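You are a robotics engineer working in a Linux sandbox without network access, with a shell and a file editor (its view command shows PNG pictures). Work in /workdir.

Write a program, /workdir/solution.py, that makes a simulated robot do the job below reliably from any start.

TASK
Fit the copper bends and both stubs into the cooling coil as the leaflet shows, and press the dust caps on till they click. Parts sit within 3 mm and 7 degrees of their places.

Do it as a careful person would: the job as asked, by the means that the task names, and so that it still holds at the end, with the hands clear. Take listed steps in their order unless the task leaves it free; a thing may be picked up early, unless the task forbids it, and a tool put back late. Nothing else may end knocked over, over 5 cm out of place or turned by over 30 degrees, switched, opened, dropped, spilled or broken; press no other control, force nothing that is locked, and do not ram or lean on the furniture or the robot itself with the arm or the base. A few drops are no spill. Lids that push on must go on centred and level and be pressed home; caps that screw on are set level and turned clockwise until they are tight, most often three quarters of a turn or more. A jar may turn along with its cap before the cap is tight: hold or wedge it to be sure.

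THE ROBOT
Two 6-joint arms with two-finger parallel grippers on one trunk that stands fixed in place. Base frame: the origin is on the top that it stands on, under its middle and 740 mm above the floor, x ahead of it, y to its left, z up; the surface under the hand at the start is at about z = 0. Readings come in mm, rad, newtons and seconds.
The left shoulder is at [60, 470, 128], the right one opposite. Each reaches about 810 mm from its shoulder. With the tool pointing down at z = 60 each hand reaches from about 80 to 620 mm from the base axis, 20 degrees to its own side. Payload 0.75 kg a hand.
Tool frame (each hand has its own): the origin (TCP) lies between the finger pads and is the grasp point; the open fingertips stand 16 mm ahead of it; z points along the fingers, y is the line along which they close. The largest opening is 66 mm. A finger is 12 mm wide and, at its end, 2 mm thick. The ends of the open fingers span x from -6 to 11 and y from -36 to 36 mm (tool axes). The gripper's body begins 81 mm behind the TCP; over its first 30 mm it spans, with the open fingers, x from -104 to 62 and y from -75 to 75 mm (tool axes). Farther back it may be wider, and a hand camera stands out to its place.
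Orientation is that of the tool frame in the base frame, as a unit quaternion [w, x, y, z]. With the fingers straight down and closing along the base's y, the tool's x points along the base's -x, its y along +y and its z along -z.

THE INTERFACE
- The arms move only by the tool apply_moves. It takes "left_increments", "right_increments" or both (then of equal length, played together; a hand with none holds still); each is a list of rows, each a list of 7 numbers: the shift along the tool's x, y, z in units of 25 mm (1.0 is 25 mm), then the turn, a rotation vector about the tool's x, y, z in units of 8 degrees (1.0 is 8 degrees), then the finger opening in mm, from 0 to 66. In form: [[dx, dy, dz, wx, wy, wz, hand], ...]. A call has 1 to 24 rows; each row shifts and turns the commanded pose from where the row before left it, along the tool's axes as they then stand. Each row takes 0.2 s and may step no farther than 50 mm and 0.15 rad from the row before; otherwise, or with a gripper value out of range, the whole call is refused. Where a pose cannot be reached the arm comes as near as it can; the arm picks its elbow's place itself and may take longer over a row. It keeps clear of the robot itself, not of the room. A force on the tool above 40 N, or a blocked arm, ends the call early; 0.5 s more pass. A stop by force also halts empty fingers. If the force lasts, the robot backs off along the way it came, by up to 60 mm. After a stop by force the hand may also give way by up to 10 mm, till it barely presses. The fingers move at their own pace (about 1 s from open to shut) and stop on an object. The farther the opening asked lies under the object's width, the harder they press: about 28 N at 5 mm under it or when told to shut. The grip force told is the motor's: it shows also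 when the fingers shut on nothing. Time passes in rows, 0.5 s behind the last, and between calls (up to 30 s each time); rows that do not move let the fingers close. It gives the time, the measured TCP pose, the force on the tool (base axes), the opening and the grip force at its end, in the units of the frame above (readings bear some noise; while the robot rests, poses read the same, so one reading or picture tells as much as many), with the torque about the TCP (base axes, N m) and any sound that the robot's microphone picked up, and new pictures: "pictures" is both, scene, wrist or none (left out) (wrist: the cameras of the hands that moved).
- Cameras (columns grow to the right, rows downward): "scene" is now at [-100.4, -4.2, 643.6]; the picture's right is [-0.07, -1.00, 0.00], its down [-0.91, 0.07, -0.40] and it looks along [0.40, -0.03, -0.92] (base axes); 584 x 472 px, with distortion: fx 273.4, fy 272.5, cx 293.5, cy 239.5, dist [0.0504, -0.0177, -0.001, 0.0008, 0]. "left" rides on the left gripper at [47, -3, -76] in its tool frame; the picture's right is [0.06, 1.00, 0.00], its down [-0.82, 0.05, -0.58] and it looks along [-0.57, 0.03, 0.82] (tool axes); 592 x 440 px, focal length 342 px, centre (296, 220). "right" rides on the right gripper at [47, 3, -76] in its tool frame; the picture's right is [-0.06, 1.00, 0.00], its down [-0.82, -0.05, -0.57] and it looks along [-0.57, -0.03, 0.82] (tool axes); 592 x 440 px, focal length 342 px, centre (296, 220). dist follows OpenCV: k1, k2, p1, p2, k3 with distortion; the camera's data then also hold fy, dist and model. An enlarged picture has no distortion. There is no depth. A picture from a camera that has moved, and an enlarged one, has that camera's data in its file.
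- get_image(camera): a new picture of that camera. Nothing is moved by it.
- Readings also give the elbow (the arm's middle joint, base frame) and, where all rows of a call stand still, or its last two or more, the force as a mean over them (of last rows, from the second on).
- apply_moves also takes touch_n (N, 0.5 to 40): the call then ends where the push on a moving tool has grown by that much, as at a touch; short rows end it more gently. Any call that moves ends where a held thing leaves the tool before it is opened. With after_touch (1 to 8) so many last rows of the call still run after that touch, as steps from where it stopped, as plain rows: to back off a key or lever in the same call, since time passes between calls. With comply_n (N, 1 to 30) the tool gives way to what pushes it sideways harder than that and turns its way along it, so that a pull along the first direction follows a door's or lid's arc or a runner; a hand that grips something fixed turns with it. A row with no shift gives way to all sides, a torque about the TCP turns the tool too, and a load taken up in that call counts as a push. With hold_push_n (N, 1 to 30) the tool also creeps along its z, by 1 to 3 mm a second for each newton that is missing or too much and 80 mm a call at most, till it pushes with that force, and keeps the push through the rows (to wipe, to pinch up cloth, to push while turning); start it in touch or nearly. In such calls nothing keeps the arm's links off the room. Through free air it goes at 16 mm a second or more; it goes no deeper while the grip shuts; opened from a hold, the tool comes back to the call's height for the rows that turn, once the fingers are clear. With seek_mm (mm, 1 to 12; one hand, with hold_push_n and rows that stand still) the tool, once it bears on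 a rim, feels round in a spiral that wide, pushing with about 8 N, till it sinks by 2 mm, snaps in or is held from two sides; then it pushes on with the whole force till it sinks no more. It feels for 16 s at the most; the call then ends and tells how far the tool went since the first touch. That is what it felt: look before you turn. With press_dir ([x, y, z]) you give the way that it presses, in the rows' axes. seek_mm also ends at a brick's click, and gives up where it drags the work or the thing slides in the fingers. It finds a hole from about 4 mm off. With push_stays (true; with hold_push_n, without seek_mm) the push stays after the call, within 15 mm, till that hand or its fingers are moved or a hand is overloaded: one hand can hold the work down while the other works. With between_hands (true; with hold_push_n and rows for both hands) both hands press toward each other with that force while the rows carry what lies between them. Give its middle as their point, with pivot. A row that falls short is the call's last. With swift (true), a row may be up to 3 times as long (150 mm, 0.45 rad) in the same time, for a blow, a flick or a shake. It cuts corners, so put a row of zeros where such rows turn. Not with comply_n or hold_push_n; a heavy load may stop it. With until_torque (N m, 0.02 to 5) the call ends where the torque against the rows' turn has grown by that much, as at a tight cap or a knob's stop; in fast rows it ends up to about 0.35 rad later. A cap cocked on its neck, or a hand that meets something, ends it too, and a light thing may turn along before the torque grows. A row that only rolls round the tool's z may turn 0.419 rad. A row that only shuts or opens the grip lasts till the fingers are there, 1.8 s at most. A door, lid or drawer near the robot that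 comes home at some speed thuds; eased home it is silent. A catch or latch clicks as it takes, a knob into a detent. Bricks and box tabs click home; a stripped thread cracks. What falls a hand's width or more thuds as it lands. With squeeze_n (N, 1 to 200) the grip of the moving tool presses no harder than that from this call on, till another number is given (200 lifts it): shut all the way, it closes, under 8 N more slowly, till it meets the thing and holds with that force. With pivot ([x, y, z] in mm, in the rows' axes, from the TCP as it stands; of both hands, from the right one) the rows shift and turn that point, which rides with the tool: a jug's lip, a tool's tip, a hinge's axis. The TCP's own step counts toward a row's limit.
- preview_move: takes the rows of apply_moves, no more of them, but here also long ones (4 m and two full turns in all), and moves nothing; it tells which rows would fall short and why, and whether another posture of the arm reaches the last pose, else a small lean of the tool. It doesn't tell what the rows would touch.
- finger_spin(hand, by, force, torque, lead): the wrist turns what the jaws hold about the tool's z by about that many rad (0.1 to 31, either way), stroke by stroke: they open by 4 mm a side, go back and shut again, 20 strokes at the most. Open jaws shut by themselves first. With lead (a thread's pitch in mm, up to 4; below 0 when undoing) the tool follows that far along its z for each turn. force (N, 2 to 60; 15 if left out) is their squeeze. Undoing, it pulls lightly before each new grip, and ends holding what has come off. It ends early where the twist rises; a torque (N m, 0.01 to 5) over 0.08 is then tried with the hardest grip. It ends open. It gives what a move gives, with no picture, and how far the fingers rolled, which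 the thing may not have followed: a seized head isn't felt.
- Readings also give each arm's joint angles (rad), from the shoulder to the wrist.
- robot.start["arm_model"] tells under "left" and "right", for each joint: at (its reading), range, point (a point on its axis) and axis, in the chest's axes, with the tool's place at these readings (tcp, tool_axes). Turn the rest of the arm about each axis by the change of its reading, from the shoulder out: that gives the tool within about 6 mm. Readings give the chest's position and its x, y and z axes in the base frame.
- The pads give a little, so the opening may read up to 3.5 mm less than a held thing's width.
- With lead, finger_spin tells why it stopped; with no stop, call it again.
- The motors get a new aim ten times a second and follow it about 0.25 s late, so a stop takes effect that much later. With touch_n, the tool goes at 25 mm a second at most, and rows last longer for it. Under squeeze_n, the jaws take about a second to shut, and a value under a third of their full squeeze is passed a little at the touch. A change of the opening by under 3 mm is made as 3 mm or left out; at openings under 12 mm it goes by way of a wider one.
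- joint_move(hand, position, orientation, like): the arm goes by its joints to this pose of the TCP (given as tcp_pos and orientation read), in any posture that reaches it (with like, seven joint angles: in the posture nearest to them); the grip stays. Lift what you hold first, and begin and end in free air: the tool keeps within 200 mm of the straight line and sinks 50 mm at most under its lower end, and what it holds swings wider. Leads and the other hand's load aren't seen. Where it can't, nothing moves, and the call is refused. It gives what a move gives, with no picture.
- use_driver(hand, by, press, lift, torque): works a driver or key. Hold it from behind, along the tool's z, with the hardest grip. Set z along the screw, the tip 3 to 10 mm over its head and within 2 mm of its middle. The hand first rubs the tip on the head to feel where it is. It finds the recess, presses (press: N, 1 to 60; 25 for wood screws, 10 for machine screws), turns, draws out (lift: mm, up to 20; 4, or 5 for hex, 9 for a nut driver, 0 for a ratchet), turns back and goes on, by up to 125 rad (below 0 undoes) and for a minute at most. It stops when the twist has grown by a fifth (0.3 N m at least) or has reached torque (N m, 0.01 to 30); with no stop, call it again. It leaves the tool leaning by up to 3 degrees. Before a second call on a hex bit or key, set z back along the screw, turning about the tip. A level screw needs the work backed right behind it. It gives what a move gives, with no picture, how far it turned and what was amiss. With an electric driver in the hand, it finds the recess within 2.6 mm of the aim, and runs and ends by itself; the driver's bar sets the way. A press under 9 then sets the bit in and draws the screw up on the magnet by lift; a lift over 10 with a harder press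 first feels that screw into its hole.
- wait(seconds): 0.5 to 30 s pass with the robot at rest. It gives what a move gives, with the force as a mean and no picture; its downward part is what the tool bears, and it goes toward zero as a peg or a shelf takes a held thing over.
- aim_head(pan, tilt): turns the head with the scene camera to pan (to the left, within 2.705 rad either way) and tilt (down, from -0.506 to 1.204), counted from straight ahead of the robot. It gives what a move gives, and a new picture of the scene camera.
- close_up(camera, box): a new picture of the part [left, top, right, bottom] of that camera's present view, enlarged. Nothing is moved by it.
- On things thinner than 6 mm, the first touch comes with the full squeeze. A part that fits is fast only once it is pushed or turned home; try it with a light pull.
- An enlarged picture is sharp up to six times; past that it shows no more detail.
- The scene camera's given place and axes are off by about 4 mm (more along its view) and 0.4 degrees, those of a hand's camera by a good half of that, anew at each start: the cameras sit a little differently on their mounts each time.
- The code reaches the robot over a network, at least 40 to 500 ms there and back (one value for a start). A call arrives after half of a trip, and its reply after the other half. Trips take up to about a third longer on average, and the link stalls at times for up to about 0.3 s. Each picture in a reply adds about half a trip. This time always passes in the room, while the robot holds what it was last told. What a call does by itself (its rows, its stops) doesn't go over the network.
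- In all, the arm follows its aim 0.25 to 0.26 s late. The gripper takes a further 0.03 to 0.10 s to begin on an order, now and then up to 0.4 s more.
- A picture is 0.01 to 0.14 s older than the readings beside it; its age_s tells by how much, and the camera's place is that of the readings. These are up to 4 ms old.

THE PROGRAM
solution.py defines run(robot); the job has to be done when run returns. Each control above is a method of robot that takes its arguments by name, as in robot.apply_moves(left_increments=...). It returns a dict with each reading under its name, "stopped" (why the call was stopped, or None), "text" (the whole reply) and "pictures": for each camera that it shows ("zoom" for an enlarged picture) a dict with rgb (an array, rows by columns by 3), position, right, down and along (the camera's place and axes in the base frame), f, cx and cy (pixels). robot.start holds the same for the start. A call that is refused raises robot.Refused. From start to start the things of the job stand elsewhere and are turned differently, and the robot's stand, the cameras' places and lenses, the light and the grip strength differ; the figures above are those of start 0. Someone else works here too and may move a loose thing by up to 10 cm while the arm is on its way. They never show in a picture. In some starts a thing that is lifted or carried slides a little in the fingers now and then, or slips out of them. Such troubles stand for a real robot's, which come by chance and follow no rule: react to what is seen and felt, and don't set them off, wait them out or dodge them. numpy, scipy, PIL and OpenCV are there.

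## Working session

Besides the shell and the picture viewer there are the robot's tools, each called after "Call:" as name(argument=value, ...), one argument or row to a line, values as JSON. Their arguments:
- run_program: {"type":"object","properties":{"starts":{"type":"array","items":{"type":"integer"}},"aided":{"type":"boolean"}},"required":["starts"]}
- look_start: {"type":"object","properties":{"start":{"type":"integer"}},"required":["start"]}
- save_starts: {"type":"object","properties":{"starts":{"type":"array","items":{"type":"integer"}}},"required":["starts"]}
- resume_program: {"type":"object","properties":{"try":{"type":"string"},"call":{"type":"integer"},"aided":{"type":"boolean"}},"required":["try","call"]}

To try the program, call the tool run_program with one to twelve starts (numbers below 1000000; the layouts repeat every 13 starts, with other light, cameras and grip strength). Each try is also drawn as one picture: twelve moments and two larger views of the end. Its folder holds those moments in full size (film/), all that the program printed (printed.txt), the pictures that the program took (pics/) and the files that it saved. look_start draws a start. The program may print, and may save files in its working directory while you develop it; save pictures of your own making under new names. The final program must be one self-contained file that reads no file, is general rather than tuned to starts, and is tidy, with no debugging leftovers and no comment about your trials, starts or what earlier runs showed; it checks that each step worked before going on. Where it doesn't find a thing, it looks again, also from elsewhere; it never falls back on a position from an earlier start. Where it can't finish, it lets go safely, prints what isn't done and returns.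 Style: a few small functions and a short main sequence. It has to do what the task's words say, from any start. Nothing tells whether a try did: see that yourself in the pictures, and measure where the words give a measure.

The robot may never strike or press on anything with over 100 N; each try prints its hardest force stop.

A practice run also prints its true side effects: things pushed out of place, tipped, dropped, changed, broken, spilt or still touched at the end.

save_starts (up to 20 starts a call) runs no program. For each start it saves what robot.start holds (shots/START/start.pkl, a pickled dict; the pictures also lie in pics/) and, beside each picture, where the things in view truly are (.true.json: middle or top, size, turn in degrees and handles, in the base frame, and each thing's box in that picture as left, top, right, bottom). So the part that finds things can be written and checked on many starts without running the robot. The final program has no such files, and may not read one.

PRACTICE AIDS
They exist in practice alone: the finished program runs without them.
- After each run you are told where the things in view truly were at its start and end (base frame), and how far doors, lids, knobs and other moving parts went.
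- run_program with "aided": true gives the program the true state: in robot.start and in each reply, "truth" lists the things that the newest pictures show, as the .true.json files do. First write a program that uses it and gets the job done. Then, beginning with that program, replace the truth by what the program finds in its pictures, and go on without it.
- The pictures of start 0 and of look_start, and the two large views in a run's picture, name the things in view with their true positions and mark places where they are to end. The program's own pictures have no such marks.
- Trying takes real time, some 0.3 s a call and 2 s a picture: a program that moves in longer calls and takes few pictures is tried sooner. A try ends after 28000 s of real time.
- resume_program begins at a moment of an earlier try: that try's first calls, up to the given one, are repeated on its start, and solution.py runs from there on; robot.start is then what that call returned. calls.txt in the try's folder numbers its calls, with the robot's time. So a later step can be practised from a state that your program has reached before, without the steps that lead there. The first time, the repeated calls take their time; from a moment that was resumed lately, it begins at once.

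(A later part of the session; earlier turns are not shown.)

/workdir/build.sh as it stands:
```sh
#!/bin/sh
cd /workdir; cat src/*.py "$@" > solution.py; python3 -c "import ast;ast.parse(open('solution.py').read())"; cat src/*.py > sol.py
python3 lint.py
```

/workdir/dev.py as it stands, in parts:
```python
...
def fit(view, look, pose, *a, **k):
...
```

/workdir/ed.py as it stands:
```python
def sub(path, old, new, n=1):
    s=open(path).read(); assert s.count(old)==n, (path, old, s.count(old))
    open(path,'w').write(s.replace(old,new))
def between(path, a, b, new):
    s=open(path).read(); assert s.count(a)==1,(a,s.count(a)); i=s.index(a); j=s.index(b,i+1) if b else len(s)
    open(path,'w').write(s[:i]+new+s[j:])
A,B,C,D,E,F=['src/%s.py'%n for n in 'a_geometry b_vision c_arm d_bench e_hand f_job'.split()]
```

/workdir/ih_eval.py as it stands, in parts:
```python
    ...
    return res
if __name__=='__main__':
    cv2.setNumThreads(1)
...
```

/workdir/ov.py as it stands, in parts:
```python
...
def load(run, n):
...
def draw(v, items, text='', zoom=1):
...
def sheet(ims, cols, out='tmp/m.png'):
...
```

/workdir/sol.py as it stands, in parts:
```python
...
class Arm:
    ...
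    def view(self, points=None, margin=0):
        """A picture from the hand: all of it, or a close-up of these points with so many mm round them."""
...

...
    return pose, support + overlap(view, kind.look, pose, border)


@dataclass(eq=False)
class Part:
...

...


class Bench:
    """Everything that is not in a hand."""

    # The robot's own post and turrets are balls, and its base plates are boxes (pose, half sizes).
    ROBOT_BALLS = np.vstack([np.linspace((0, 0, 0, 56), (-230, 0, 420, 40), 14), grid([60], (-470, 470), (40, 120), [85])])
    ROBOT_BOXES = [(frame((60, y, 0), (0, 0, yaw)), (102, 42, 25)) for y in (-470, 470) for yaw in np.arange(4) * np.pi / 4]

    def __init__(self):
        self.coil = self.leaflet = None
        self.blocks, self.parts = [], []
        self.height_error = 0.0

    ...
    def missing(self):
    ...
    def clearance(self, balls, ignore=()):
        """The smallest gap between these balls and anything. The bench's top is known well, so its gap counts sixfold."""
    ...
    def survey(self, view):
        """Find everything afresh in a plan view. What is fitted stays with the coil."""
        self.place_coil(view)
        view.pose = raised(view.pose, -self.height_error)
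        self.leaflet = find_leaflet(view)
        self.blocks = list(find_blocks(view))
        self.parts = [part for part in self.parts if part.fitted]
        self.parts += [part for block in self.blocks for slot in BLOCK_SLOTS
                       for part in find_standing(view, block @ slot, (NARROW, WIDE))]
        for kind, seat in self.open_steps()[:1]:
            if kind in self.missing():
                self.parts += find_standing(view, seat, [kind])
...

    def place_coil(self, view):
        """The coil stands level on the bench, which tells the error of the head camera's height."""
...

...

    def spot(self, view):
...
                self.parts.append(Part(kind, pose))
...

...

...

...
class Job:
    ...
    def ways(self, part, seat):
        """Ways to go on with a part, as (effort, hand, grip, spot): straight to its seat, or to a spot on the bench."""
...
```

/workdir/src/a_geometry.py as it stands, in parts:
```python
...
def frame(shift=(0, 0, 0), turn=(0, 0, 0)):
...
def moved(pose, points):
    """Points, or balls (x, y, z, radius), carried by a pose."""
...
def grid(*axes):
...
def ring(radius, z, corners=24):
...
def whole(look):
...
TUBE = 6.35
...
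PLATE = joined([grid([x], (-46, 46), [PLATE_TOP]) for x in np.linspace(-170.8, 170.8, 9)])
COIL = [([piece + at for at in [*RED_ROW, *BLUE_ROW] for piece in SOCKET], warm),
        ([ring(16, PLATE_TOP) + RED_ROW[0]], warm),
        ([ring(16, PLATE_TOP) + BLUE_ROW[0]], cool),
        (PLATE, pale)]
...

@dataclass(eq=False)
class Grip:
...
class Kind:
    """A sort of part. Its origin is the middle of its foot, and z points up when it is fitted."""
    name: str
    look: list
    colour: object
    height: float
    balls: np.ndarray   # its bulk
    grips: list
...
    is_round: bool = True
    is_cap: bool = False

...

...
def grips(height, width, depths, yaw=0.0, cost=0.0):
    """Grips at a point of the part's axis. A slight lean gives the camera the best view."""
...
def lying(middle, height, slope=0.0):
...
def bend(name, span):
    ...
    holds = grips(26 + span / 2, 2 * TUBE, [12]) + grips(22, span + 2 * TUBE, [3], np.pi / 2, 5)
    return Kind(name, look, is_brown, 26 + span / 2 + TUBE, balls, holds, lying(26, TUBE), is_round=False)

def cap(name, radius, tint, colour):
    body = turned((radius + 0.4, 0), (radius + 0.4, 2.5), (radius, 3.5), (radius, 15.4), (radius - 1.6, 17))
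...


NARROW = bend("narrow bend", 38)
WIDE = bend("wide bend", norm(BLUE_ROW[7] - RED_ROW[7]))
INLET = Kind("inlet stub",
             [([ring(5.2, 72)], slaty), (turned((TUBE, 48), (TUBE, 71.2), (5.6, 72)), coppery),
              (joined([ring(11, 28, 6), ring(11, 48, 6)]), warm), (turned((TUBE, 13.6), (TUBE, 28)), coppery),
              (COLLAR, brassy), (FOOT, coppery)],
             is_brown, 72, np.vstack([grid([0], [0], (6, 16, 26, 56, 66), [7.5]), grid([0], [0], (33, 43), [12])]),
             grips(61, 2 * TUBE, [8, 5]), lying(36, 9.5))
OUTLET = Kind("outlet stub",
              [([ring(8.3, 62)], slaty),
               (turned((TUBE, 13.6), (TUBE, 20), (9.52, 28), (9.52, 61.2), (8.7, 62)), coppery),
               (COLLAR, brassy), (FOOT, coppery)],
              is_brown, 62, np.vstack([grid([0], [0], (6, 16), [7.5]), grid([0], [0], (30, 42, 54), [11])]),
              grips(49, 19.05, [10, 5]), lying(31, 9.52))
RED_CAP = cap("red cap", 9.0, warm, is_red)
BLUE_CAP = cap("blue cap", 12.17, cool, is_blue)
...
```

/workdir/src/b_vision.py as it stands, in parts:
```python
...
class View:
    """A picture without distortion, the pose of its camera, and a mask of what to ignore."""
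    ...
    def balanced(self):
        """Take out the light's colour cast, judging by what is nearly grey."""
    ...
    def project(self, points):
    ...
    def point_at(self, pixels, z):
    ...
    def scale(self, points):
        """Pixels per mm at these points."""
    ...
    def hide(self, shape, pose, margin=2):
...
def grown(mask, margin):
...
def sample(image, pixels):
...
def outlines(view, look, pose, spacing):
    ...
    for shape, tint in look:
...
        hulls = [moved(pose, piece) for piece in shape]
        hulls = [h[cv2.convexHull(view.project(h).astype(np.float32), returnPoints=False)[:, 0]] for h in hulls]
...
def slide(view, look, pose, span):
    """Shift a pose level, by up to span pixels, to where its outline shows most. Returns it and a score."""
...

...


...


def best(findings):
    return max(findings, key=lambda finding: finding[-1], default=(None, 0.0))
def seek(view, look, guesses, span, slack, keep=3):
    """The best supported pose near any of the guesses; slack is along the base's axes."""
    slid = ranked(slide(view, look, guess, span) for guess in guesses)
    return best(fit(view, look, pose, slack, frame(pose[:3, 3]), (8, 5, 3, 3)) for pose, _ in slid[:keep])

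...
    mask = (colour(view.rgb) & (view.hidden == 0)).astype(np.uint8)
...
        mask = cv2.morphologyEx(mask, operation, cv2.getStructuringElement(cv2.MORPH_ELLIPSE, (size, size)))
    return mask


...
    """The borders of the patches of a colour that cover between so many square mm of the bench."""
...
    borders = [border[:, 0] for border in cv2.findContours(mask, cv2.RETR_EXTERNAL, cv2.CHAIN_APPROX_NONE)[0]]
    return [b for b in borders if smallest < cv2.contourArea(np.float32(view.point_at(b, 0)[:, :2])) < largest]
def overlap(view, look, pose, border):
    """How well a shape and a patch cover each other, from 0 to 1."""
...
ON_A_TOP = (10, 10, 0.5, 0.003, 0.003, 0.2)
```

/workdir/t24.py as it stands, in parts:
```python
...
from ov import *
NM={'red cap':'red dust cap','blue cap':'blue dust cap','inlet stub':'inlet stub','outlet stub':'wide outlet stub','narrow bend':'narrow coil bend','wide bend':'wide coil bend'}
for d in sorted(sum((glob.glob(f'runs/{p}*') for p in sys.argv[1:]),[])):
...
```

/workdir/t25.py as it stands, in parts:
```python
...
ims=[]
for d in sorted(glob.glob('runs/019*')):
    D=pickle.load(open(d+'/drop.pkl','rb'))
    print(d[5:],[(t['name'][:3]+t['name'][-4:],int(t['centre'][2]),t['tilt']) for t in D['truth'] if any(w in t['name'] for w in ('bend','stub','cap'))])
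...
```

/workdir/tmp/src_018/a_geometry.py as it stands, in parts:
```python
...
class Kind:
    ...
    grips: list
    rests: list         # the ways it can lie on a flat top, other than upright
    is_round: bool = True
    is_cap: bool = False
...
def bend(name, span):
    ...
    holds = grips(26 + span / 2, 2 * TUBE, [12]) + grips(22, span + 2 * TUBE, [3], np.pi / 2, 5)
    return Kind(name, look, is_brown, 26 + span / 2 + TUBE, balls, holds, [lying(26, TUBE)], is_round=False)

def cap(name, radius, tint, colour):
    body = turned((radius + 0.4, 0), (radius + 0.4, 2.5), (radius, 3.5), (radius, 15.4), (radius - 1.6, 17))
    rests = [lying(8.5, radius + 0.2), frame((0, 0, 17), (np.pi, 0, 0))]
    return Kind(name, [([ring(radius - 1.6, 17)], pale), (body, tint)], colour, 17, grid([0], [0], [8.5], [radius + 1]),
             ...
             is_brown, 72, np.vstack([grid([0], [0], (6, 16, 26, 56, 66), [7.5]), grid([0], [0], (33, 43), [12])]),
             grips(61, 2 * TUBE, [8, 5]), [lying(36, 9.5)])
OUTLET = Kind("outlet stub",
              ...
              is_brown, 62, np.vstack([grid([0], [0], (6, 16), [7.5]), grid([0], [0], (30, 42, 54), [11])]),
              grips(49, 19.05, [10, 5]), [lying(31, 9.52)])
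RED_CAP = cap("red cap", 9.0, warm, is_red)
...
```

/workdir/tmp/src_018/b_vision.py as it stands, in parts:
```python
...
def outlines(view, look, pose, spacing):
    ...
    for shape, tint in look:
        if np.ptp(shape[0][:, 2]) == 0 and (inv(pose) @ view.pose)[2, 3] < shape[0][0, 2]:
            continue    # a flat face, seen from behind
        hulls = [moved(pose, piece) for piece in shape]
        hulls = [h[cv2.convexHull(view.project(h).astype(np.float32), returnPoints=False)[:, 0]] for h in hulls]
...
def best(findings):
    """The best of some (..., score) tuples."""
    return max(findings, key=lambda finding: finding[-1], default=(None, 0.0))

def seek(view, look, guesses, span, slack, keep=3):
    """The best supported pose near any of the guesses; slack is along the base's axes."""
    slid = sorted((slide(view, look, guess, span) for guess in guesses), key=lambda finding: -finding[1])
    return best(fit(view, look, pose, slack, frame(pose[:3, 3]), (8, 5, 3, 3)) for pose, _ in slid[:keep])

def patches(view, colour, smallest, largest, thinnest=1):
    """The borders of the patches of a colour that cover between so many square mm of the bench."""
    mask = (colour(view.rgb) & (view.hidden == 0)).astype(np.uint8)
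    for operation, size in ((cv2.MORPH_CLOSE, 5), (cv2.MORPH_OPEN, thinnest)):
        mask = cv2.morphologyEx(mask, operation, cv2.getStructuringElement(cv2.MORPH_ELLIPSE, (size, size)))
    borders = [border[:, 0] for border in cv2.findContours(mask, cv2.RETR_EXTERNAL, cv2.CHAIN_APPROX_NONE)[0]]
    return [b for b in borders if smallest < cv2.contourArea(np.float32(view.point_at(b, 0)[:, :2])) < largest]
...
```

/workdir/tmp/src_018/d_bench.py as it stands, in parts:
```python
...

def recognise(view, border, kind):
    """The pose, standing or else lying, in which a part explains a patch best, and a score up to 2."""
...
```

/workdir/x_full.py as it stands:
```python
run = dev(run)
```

View /workdir/tmp/m.png

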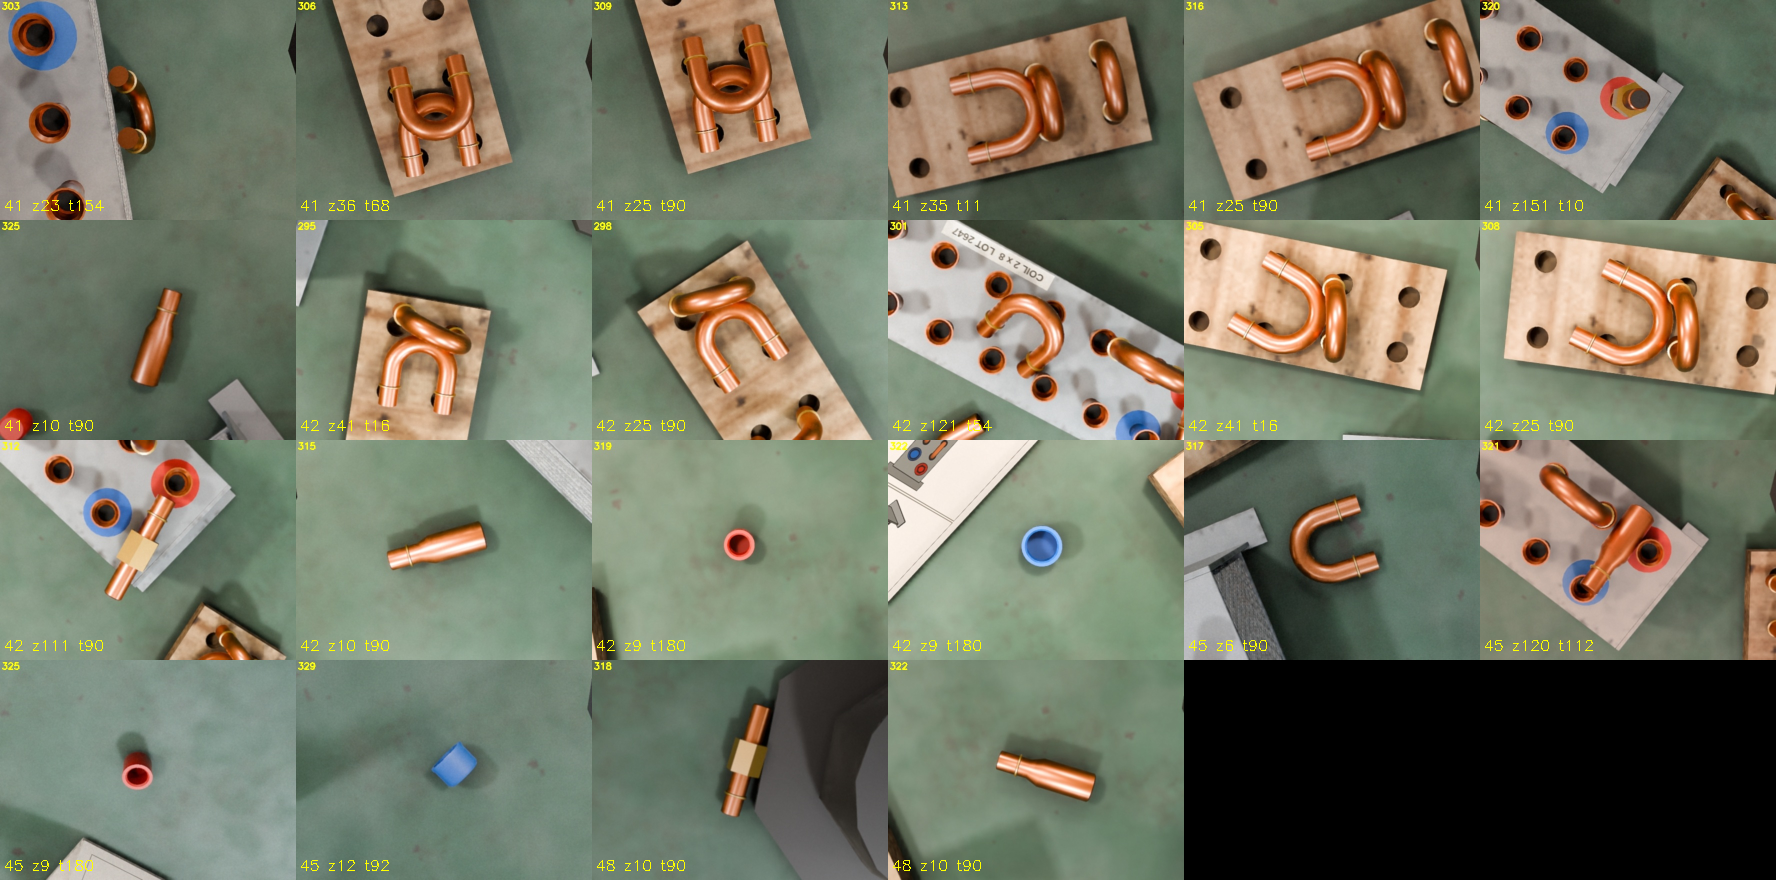

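```bash
cd /workdir
cat > e5.py <<'E'
from ed import *
sub(B,'''        if np.ptp(shape[0][:, 2]) == 0 and (inv(pose) @ view.pose)[2, 3] < shape[0][0, 2]:
            continue    # a flat face, seen from behind
''','''        level = shape[0][0, 2]
        if np.ptp(shape[0][:, 2]) == 0 and ((inv(pose) @ view.pose)[2, 3] < level) == (level > 0):
            continue    # a flat top or bottom, seen from behind
''')
sub(B,'''def best(findings):''','''def cover(view, evidence, shape, pose):
    """Shift a pose level, by up to 25 mm, to where the shape covers the most evidence. Returns it and a score."""
    stride = int(2.5 * view.scale(pose[:3, 3]) + 1)
    shifts = grid(*[np.arange(-10, 11) * stride] * 2)
    pixels = np.argwhere(view.mask(shape, pose)[::stride, ::stride].T) * stride
    score = sample(evidence, pixels[:, None] + shifts).sum(0) if len(pixels) else np.zeros(1)
    found = view.point_at(view.project(pose[:3, 3]) + shifts[score.argmax()], pose[2, 3])
    return frame(found - pose[:3, 3]) @ pose, score.max() * stride ** 2


def ranked(findings):
    """Some (..., score) tuples, the best first."""
    return sorted(findings, key=lambda finding: -finding[-1])


def best(findings):''')
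sub(B,'''    """The best of some (..., score) tuples."""
''','')
sub(B,'sorted((slide(view, look, guess, span) for guess in guesses), key=lambda finding: -finding[1])','ranked(slide(view, look, guess, span) for guess in guesses)')
sub(B,'''def patches(view, colour, smallest, largest, thinnest=1):
    """The borders of the patches of a colour that cover between so many square mm of the bench."""
    mask = (colour(view.rgb) & (view.hidden == 0)).astype(np.uint8)
    for operation, size in ((cv2.MORPH_CLOSE, 5), (cv2.MORPH_OPEN, thinnest)):
        mask = cv2.morphologyEx(mask, operation, cv2.getStructuringElement(cv2.MORPH_ELLIPSE, (size, size)))
''','''def coloured(view, colour, widest_gap, thinnest):
    """A mask of what has a colour, with small gaps closed and thin lines left out."""
    mask = (colour(view.rgb) & (view.hidden == 0)).astype(np.uint8)
    for operation, size in ((cv2.MORPH_CLOSE, widest_gap), (cv2.MORPH_OPEN, thinnest)):
        mask = cv2.morphologyEx(mask, operation, cv2.getStructuringElement(cv2.MORPH_ELLIPSE, (size, size)))
    return mask


def patches(view, colour, smallest, largest, thinnest=3):
    """The borders of the patches of a colour that cover between so many square mm of the bench."""
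    mask = coloured(view, colour, 5, thinnest)
''')
sub(A,'''    rests: list         # the ways it can lie on a flat top, other than upright
''','''    lying: np.ndarray   # its pose on its side
''')
sub(A,'[lying(26, TUBE)]','lying(26, TUBE)'); sub(A,'[lying(36, 9.5)]','lying(36, 9.5)'); sub(A,'[lying(31, 9.52)]','lying(31, 9.52)')
between(A,'    rests = [lying(8.5','NARROW =','''    look = [([ring(radius - 1.6, 17)], pale), ([ring(radius - 2.5, 0)], dark), (body, tint)]
    return Kind(name, look, colour, 17, grid([0], [0], [8.5], [radius + 1]), grips(9.5, 2 * radius, [6.5, 5]),
                lying(8.5, radius + 0.2), is_cap=True)


''')
between(D,'def recognise(view, border, kind):','@dataclass','''def find_upright(view, border, kind):
    """The pose of a part upright on the bench that explains a patch best, and a score up to 2."""
    foot = view.point_at(border.mean(0), kind.height / 2) * (1, 1, 0)
    guesses = [frame(foot, (0, 0, yaw)) for yaw in np.arange(0, 1 if kind.is_round else np.pi, 0.35)]
    pose, support = seek(view, kind.look, guesses, 25 * view.scale(foot), ON_A_TOP)
    return pose, support + overlap(view, kind.look, pose, border)


''')
sub(D,'''        self.spot(view)

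''','''        return self.spot(view)

''')
between(D,'    def spot(self, view):',None,'''    def hide_known(self, view):
        """Hide what is accounted for. Parts may lie on the coil's plate, and on the blocks, which are turned green."""
        boxes = [grown(view.mask([grid(*[(-1, 1)] * 3) * half], pose), 2) for pose, half in self.boxes()]
        view.hidden |= (boxes[0] | boxes[1]) & ~view.mask(PLATE, self.coil)
        for wood in boxes[2:2 + len(self.blocks)]:
            if wood.any():
                view.rgb[wood > 0] *= (125, 150, 130) / (np.median(view.rgb[wood > 0], 0) + 1)
        for leaflet in boxes[2 + len(self.blocks):]:
            view.hidden |= leaflet
        for look, pose in [(COIL[:3], self.coil)] + [(part.look, part.pose) for part in self.parts]:
            view.hide(whole(look), pose, 3)

    def spot(self, view):
        """Take in the missing parts that stand upright. Returns the places of patches that may be the others."""
        self.hide_known(view)
        findings = [(kind, self.place_of(view, border), *find_upright(view, border, kind))
                    for kind in dict.fromkeys(self.missing()) for border in patches(view, kind.colour, 120, 4500)]
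        explained = []
        for kind, place, pose, score in ranked(findings):
            if score > 1.45 and kind in self.missing() and place not in explained:
                self.parts.append(Part(kind, pose))
                explained.append(place)
        return [place for kind, place, _, _ in ranked(findings) if kind in self.missing() and place not in explained]

    def place_of(self, view, border):
        """Where the line of sight to a patch first comes near something known."""
        ray = (view.point_at(border.mean(0), z) for z in range(190, 0, -4))
        return next((tuple(point) for point in ray if point[2] < 12 or self.clearance(np.c_[[point], [8]]) < 0))

    def rested(self, view, kind, pose):
        """A pose, moved along the line of sight to where the part rests on something."""
        points = np.vstack(kind.shape)[::7]
        ray = (pose - view.pose)[:3, 3] / norm((pose - view.pose)[:3, 3])
        poses = (frame(ray * depth) @ pose for depth in range(25, -40, -1))
        return next((at for at in poses if self.clearance(moved(at, np.c_[points, 0 * points[:, 0]])) > 0), pose)

    def identify(self, view, kind, place):
        """The pose of a part that lies anyhow near a place, and a score up to 2."""
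        plain = view.rgb.copy()
        self.hide_known(view)
        patch = coloured(view, kind.colour, 15, 7)
        evidence = np.float32(np.where(patch, 1, np.where(view.hidden, -0.1, -1)))
        view.rgb = plain
        middle = frame((0, 0, -kind.height / 2))
        guesses = ranked(cover(view, evidence, kind.shape, frame(place, turn) @ middle) for turn in TUMBLES)
        findings = []
        for pose, _ in guesses[:25]:
            for reaches in ((24, 16, 12, 8), (8, 5, 3, 3)):
                pivot = frame((pose @ inv(middle) - view.pose)[:3, 3]) @ view.pose
                pose, support = fit(view, kind.look, self.rested(view, kind, pose),
                                    (5, 5, kind.height / 12, 0.2, 0.2, 0.2), pivot, reaches, pose if reaches[0] < 10 else None)
            shape = view.mask(kind.shape, pose) > 0
            findings.append((pose, support, patch[shape].sum() / (shape.sum() + 1)))
        return findings
''')
sub(D,'''class Bench:''','''TUMBLES = Rotation.from_quat(np.random.default_rng(0).normal(size=(1500, 4))).as_rotvec()


class Bench:''')
E
python3 e5.py; ./build.sh dev.py x_full.py
cat > d1.py <<'E'
"""offline: survey on drop runs"""
import glob,sys
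from ov import *
def scene(d):
    D=pickle.load(open(d+'/drop.pkl','rb'))
    v=View({'rgb':D['rgb'],'f':D['f'],'cx':D['centre'][0]+.5,'cy':D['centre'][1]+.5},D['pose']); v.rgb=D['rgb'].astype(np.float32)
    b=Bench(); b.coil=D['coil']; b.height_error=D['height_error']
    s=b.survey(v); return D,v,b,s
if __name__=='__main__':
  ims=[]
  for d in sorted(glob.glob('runs/019*')):
    D,v,b,s=scene(d)
    T=[t for t in D['truth'] if any(w in t['name'] for w in ('bend','stub','cap'))]
    def near(p):
        t=min(T,key=lambda t:norm(t['centre']-np.array(p))); return '%s z%d t%d d%d'%(t['name'][:3],t['centre'][2],t['tilt'],norm(t['centre']-np.array(p)))
    print(d[-2:],'blocks',len(b.blocks),'FOUND',[p.kind.name[:3]+':'+near(moved(p.pose,(0,0,p.kind.height/2))) for p in b.parts],'\n  SUSP',[near(p) for p in dict.fromkeys(s)])
    im=np.ascontiguousarray(v.rgb.clip(0,255).astype(np.uint8)[...,::-1]); im[v.hidden>0]//=2
    for c in (is_brown,is_red,is_blue): cv2.drawContours(im,[x[:,None] for x in patches(v,c,120,4500)],-1,(0,255,0),1)
    ims.append(im[250:850,130:1180])
  sheet([cv2.resize(i,None,fx=.85,fy=.85,interpolation=cv2.INTER_AREA) for i in ims],2)
E
python3 d1.py
```

```text
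unused ['identify']
long lines [714, 808, 809, 835, 921, 1165]
41 blocks 2 FOUND ['red:red z9 t0 d6', 'blu:blu z9 t0 d6', 'nar:nar z46 t0 d22', 'nar:nar z46 t0 d22'] 
  SUSP ['inl z151 t10 d58', 'nar z36 t68 d13', 'nar z46 t0 d213', 'wid z10 t90 d10', 'wid z25 t90 d10', 'blu z9 t0 d171', 'blu z9 t0 d266', 'wid z25 t90 d21', 'nar z46 t0 d243', 'nar z46 t0 d181', 'nar z46 t0 d315']
42 blocks 2 FOUND ['blu:blu z9 t180 d5', 'red:red z9 t180 d4', 'nar:inl z111 t90 d97', 'nar:nar z46 t0 d28'] 
  SUSP ['inl z111 t90 d17', 'nar z25 t90 d13', 'nar z46 t0 d99', 'wid z25 t90 d6', 'nar z121 t54 d19', 'red z9 t180 d246', 'wid z10 t90 d13', 'nar z25 t90 d18', 'red z9 t180 d182', 'wid z25 t90 d319', 'wid z25 t90 d379']
45 blocks 2 FOUND ['wid:wid z37 t0 d5', 'nar:nar z35 t0 d8', 'inl:inl z36 t0 d6', 'red:red z9 t180 d10'] 
  SUSP ['nar z46 t0 d26', 'nar z46 t0 d23', 'blu z12 t92 d12', 'wid z120 t112 d18', 'nar z139 t0 d38', 'nar z6 t90 d6', 'red z9 t180 d137', 'nar z139 t0 d344', 'nar z46 t0 d340']
48 blocks 2 FOUND ['nar:nar z35 t0 d8', 'nar:nar z35 t0 d7', 'wid:wid z37 t0 d5', 'nar:nar z35 t0 d4', 'red:red z9 t0 d6', 'blu:blu z9 t0 d5', 'nar:nar z46 t0 d28', 'nar:nar z46 t0 d25'] 
  SUSP ['wid z10 t90 d5', 'red z9 t0 d165', 'wid z10 t90 d293', 'inl z10 t90 d161', 'wid z10 t90 d377', 'inl z10 t90 d14', 'wid z10 t90 d299', 'wid z10 t90 d326', 'blu z9 t0 d382', 'blu z9 t0 d223']
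```

View /workdir/tmp/m.png

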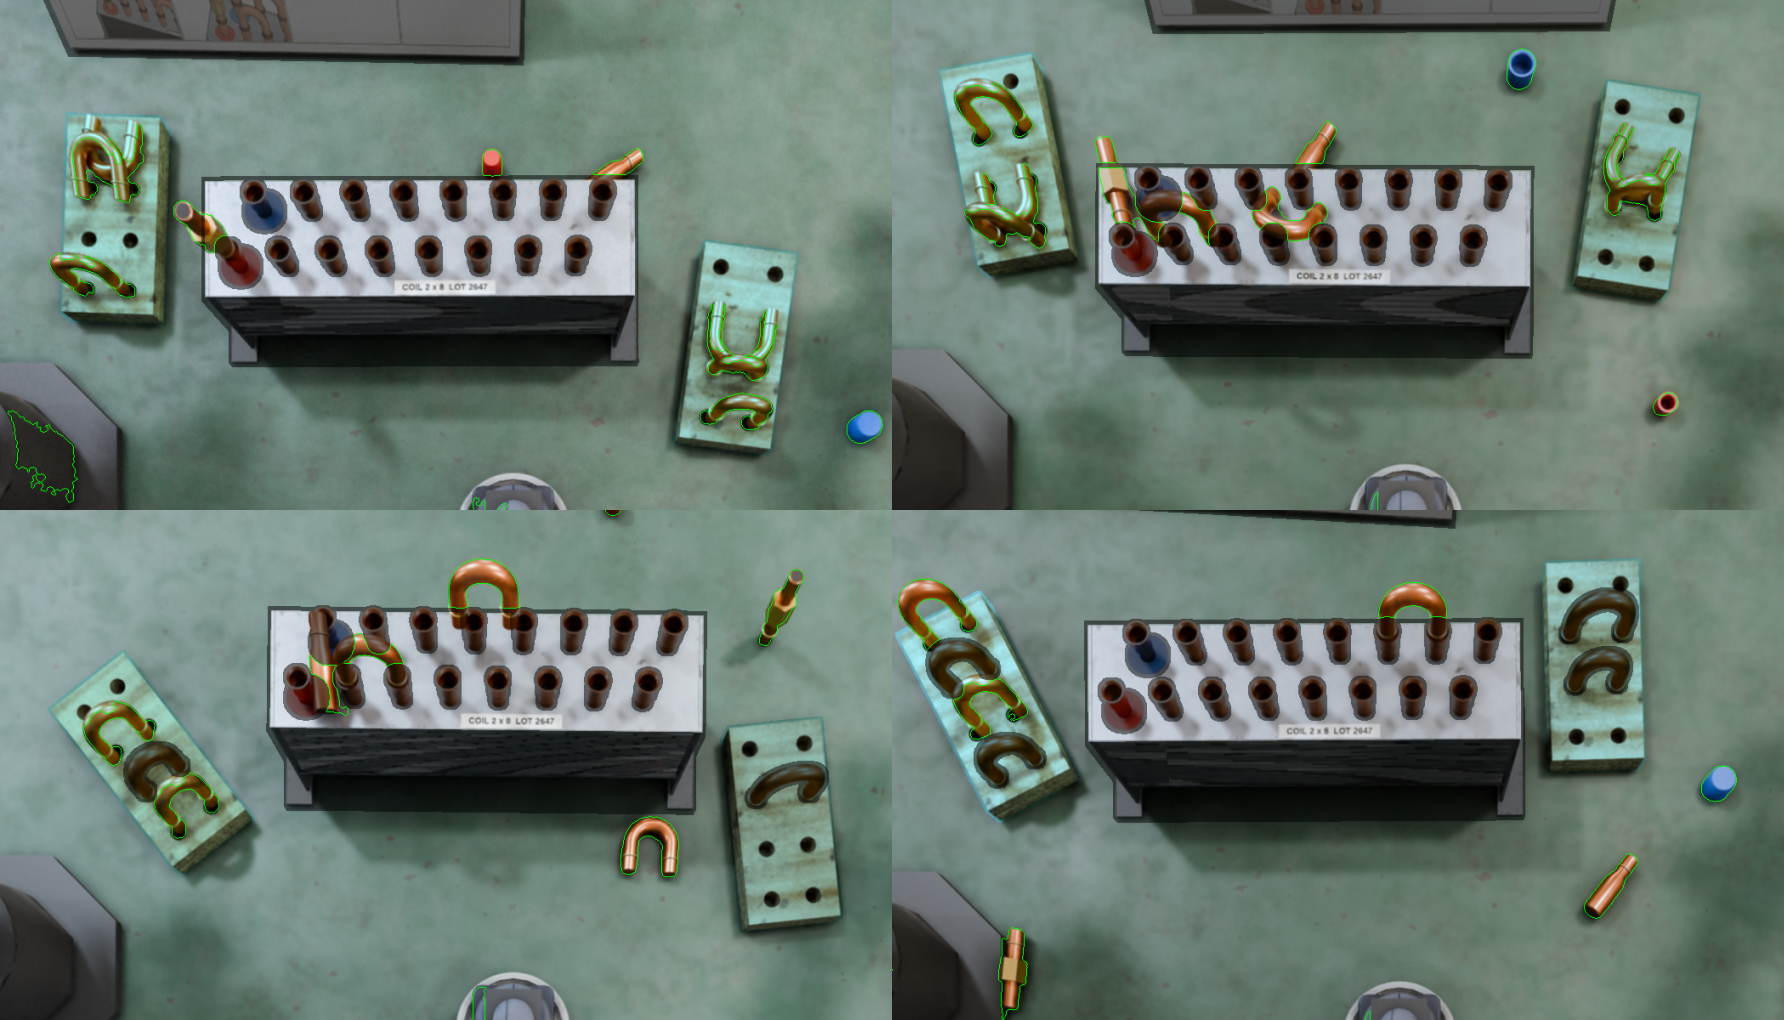

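```bash
cd /workdir && cat > d2.py <<'E'
"""offline: identify on drop hand views"""
import glob,sys,time
from ov import *
from d1 import scene
from multiprocessing import Pool
KN={'red dust cap':RED_CAP,'blue dust cap':BLUE_CAP,'inlet stub':INLET,'wide outlet stub':OUTLET,'narrow coil bend':NARROW,'wide coil bend':WIDE}
def one(d):
    cv2.setNumThreads(1)
    D,_,b,s=scene(d); out=[]; rng=np.random.default_rng(1)
    b.parts=[p for p in b.parts if p.pose[2,3]>4]
    ct=[t for t in D['truth'] if 'cooling' in t['name']][0]; X=b.coil@inv(frame((*ct['centre'][:2],0),(0,0,np.radians(ct['yaw']))))
    for t,n in D['views']:
        v=load(d[5:],n); k=KN[t['name']]; c=moved(X,t['centre']); t0=time.time()
        pose,score=b.identify(v,k,c+rng.normal(0,6,3))
        e=moved(pose,(0,0,k.height/2))-c; tilt=np.degrees(np.arccos(pose[2,2]))
        v.rgb=load(d[5:],n).rgb
        im=cv2.resize(draw(v,[(k.look,pose,(0,255,0))])[50:390,126:466],(296,296),interpolation=cv2.INTER_AREA)
        cv2.putText(im,'%.2f e%s t%d/%d'%(score,e.round().astype(int).tolist(),tilt,t['tilt']),(3,15),0,.5,(0,255,255),1)
        out.append((im,'%s:%d %.2f e%s t%d/%d %.0fs'%(d[-2:],n,score,e.round().astype(int).tolist(),tilt,t['tilt'],time.time()-t0)))
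    return out
if __name__=='__main__':
    with Pool(2) as P: R=sum(P.map(one,sorted(glob.glob('runs/019*'))),[])
    sheet([r[0] for r in R],6); print('; '.join(r[1] for r in R).replace(', ',','))
E
python3 - <<'E'
from ed import *
sub(D,'''            findings.append((pose, support, patch[shape].sum() / (shape.sum() + 1)))
        return findings
''','''            findings.append((pose, support + patch[shape].sum() / (shape.sum() + 1)))
        return best(findings)
''')
E
./build.sh dev.py x_full.py; export OMP_NUM_THREADS=1 OPENBLAS_NUM_THREADS=1; python3 d2.py
```

```text
unused ['identify']
long lines [714, 808, 809, 835, 921, 1165]multiprocessing.pool.RemoteTraceback: 
"""
Traceback (most recent call last):
  File "/workdir/d2.py", line 11, in one
    ct=[t for t in D['truth'] if 'cooling' in t['name']][0]; X=b.coil@inv(frame((*ct['centre'][:2],0),(0,0,np.radians(ct['yaw']))))
       ~~~~~~~~~~~~~~~~~~~~~~~~~~~~~~~~~~~~~~~~~~~~~~~~~^^^
IndexError: list index out of range
"""

The above exception was the direct cause of the following exception:

Traceback (most recent call last):
  File "/workdir/d2.py", line 22, in <module>
    with Pool(2) as P: R=sum(P.map(one,sorted(glob.glob('runs/019*'))),[])
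                             ~~~~~^^^^^^^^^^^^^^^^^^^^^^^^^^^^^^^^^^^^
IndexError: list index out of range
```

View /workdir/tmp/m.png

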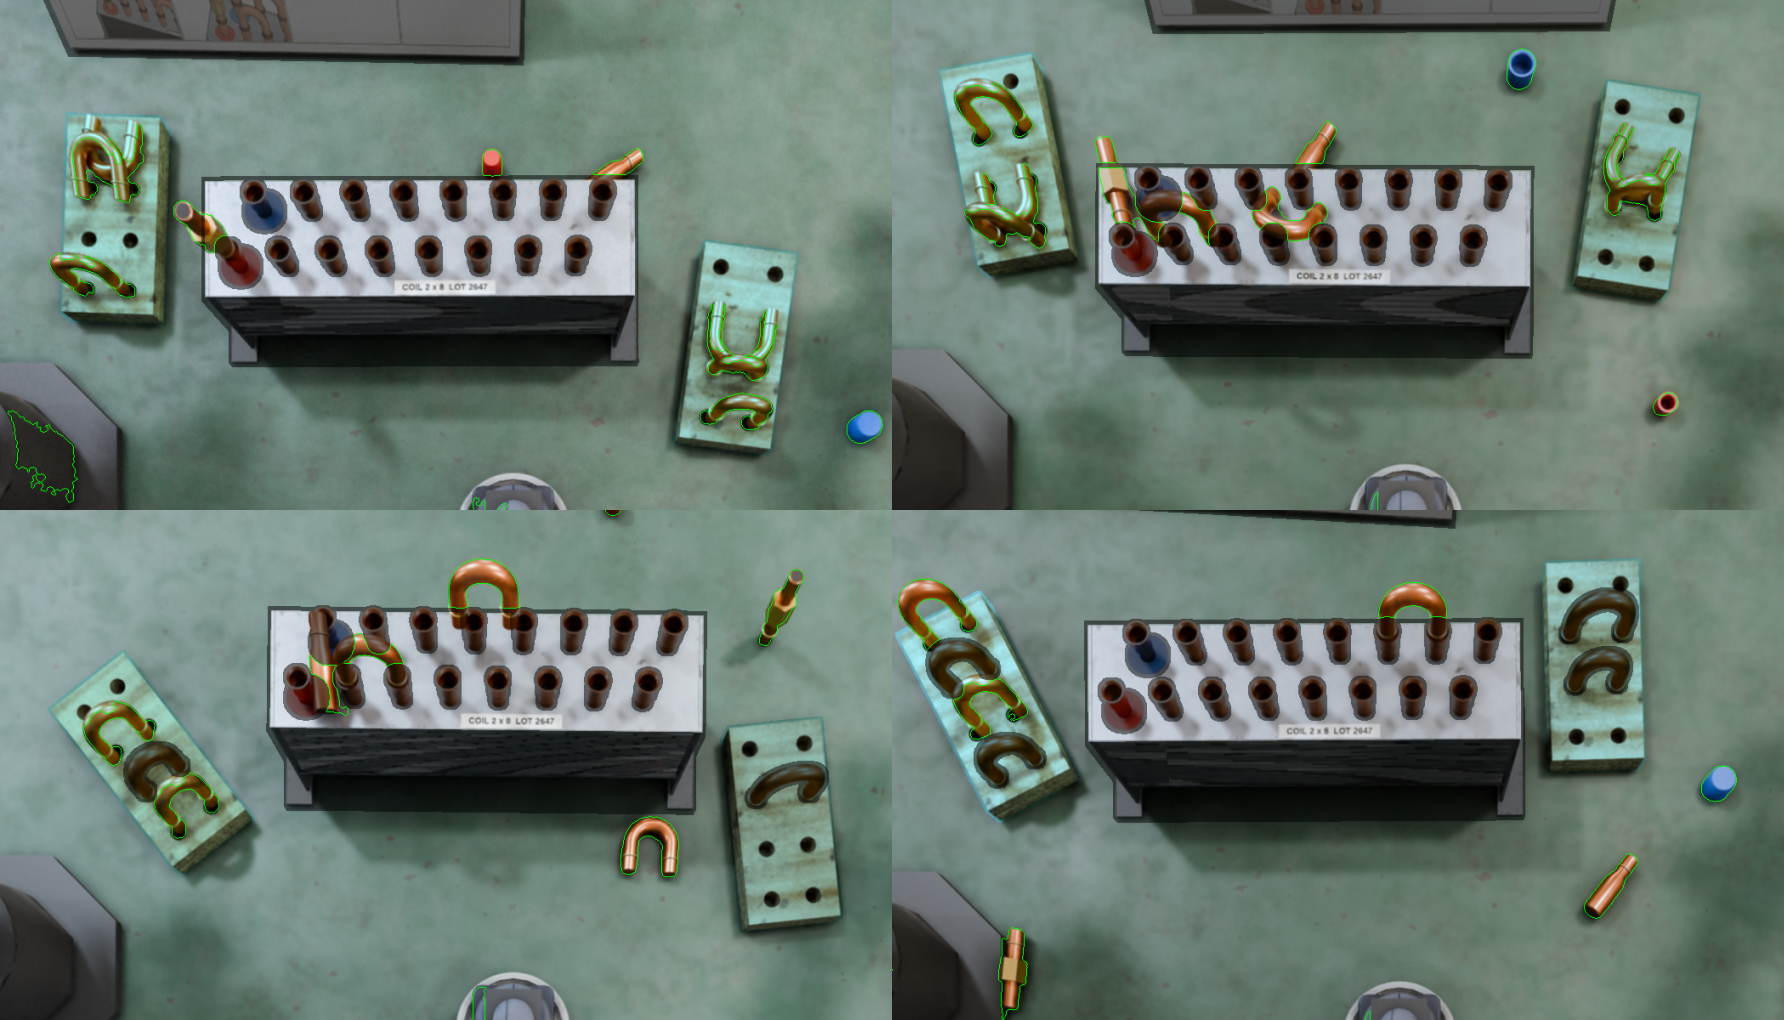

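```bash
cd /workdir && python3 - <<'E'
from ed import *
sub('d2.py',"ct=[t for t in D['truth'] if","ct=[t for t in pickle.load(open(d+'/calls.pkl','rb'))[1]['truth'] if")
sub('d2.py',"b.identify(v,","b.identify(v.balanced(),")
E
export OMP_NUM_THREADS=1 OPENBLAS_NUM_THREADS=1; python3 d2.py 2>&1 | tail -5
```

```text
41:303 1.32 e[-2,1,1] t154/154 4s; 41:306 1.81 e[-1,-2,-2] t72/68 3s; 41:309 1.80 e[-18,3,10] t70/90 3s; 41:313 1.40 e[-2,-1,8] t94/11 3s; 41:316 1.66 e[0,1,1] t89/90 3s; 41:320 1.00 e[1,-9,11] t7/10 2s; 41:325 1.78 e[-1,0,-5] t86/90 2s; 42:295 1.30 e[3,-2,5] t101/16 3s; 42:298 1.23 e[-27,-2,20] t101/90 3s; 42:301 1.65 e[2,-1,-1] t55/54 3s; 42:305 1.48 e[0,-1,2] t102/16 3s; 42:308 1.29 e[-32,-1,26] t103/90 4s; 42:312 1.76 e[1,0,-2] t86/90 2s; 42:315 1.77 e[1,0,-3] t90/90 2s; 42:319 1.95 e[0,1,2] t169/180 1s; 42:322 2.00 e[0,1,1] t177/180 2s; 45:317 1.72 e[-1,0,1] t91/90 3s; 45:321 1.54 e[1,-1,-4] t110/112 2s; 45:325 1.65 e[2,2,1] t12/180 2s; 45:329 1.98 e[2,2,2] t92/92 2s; 48:318 1.65 e[0,0,0] t89/90 3s; 48:322 1.91 e[0,1,-4] t88/90 2s
```

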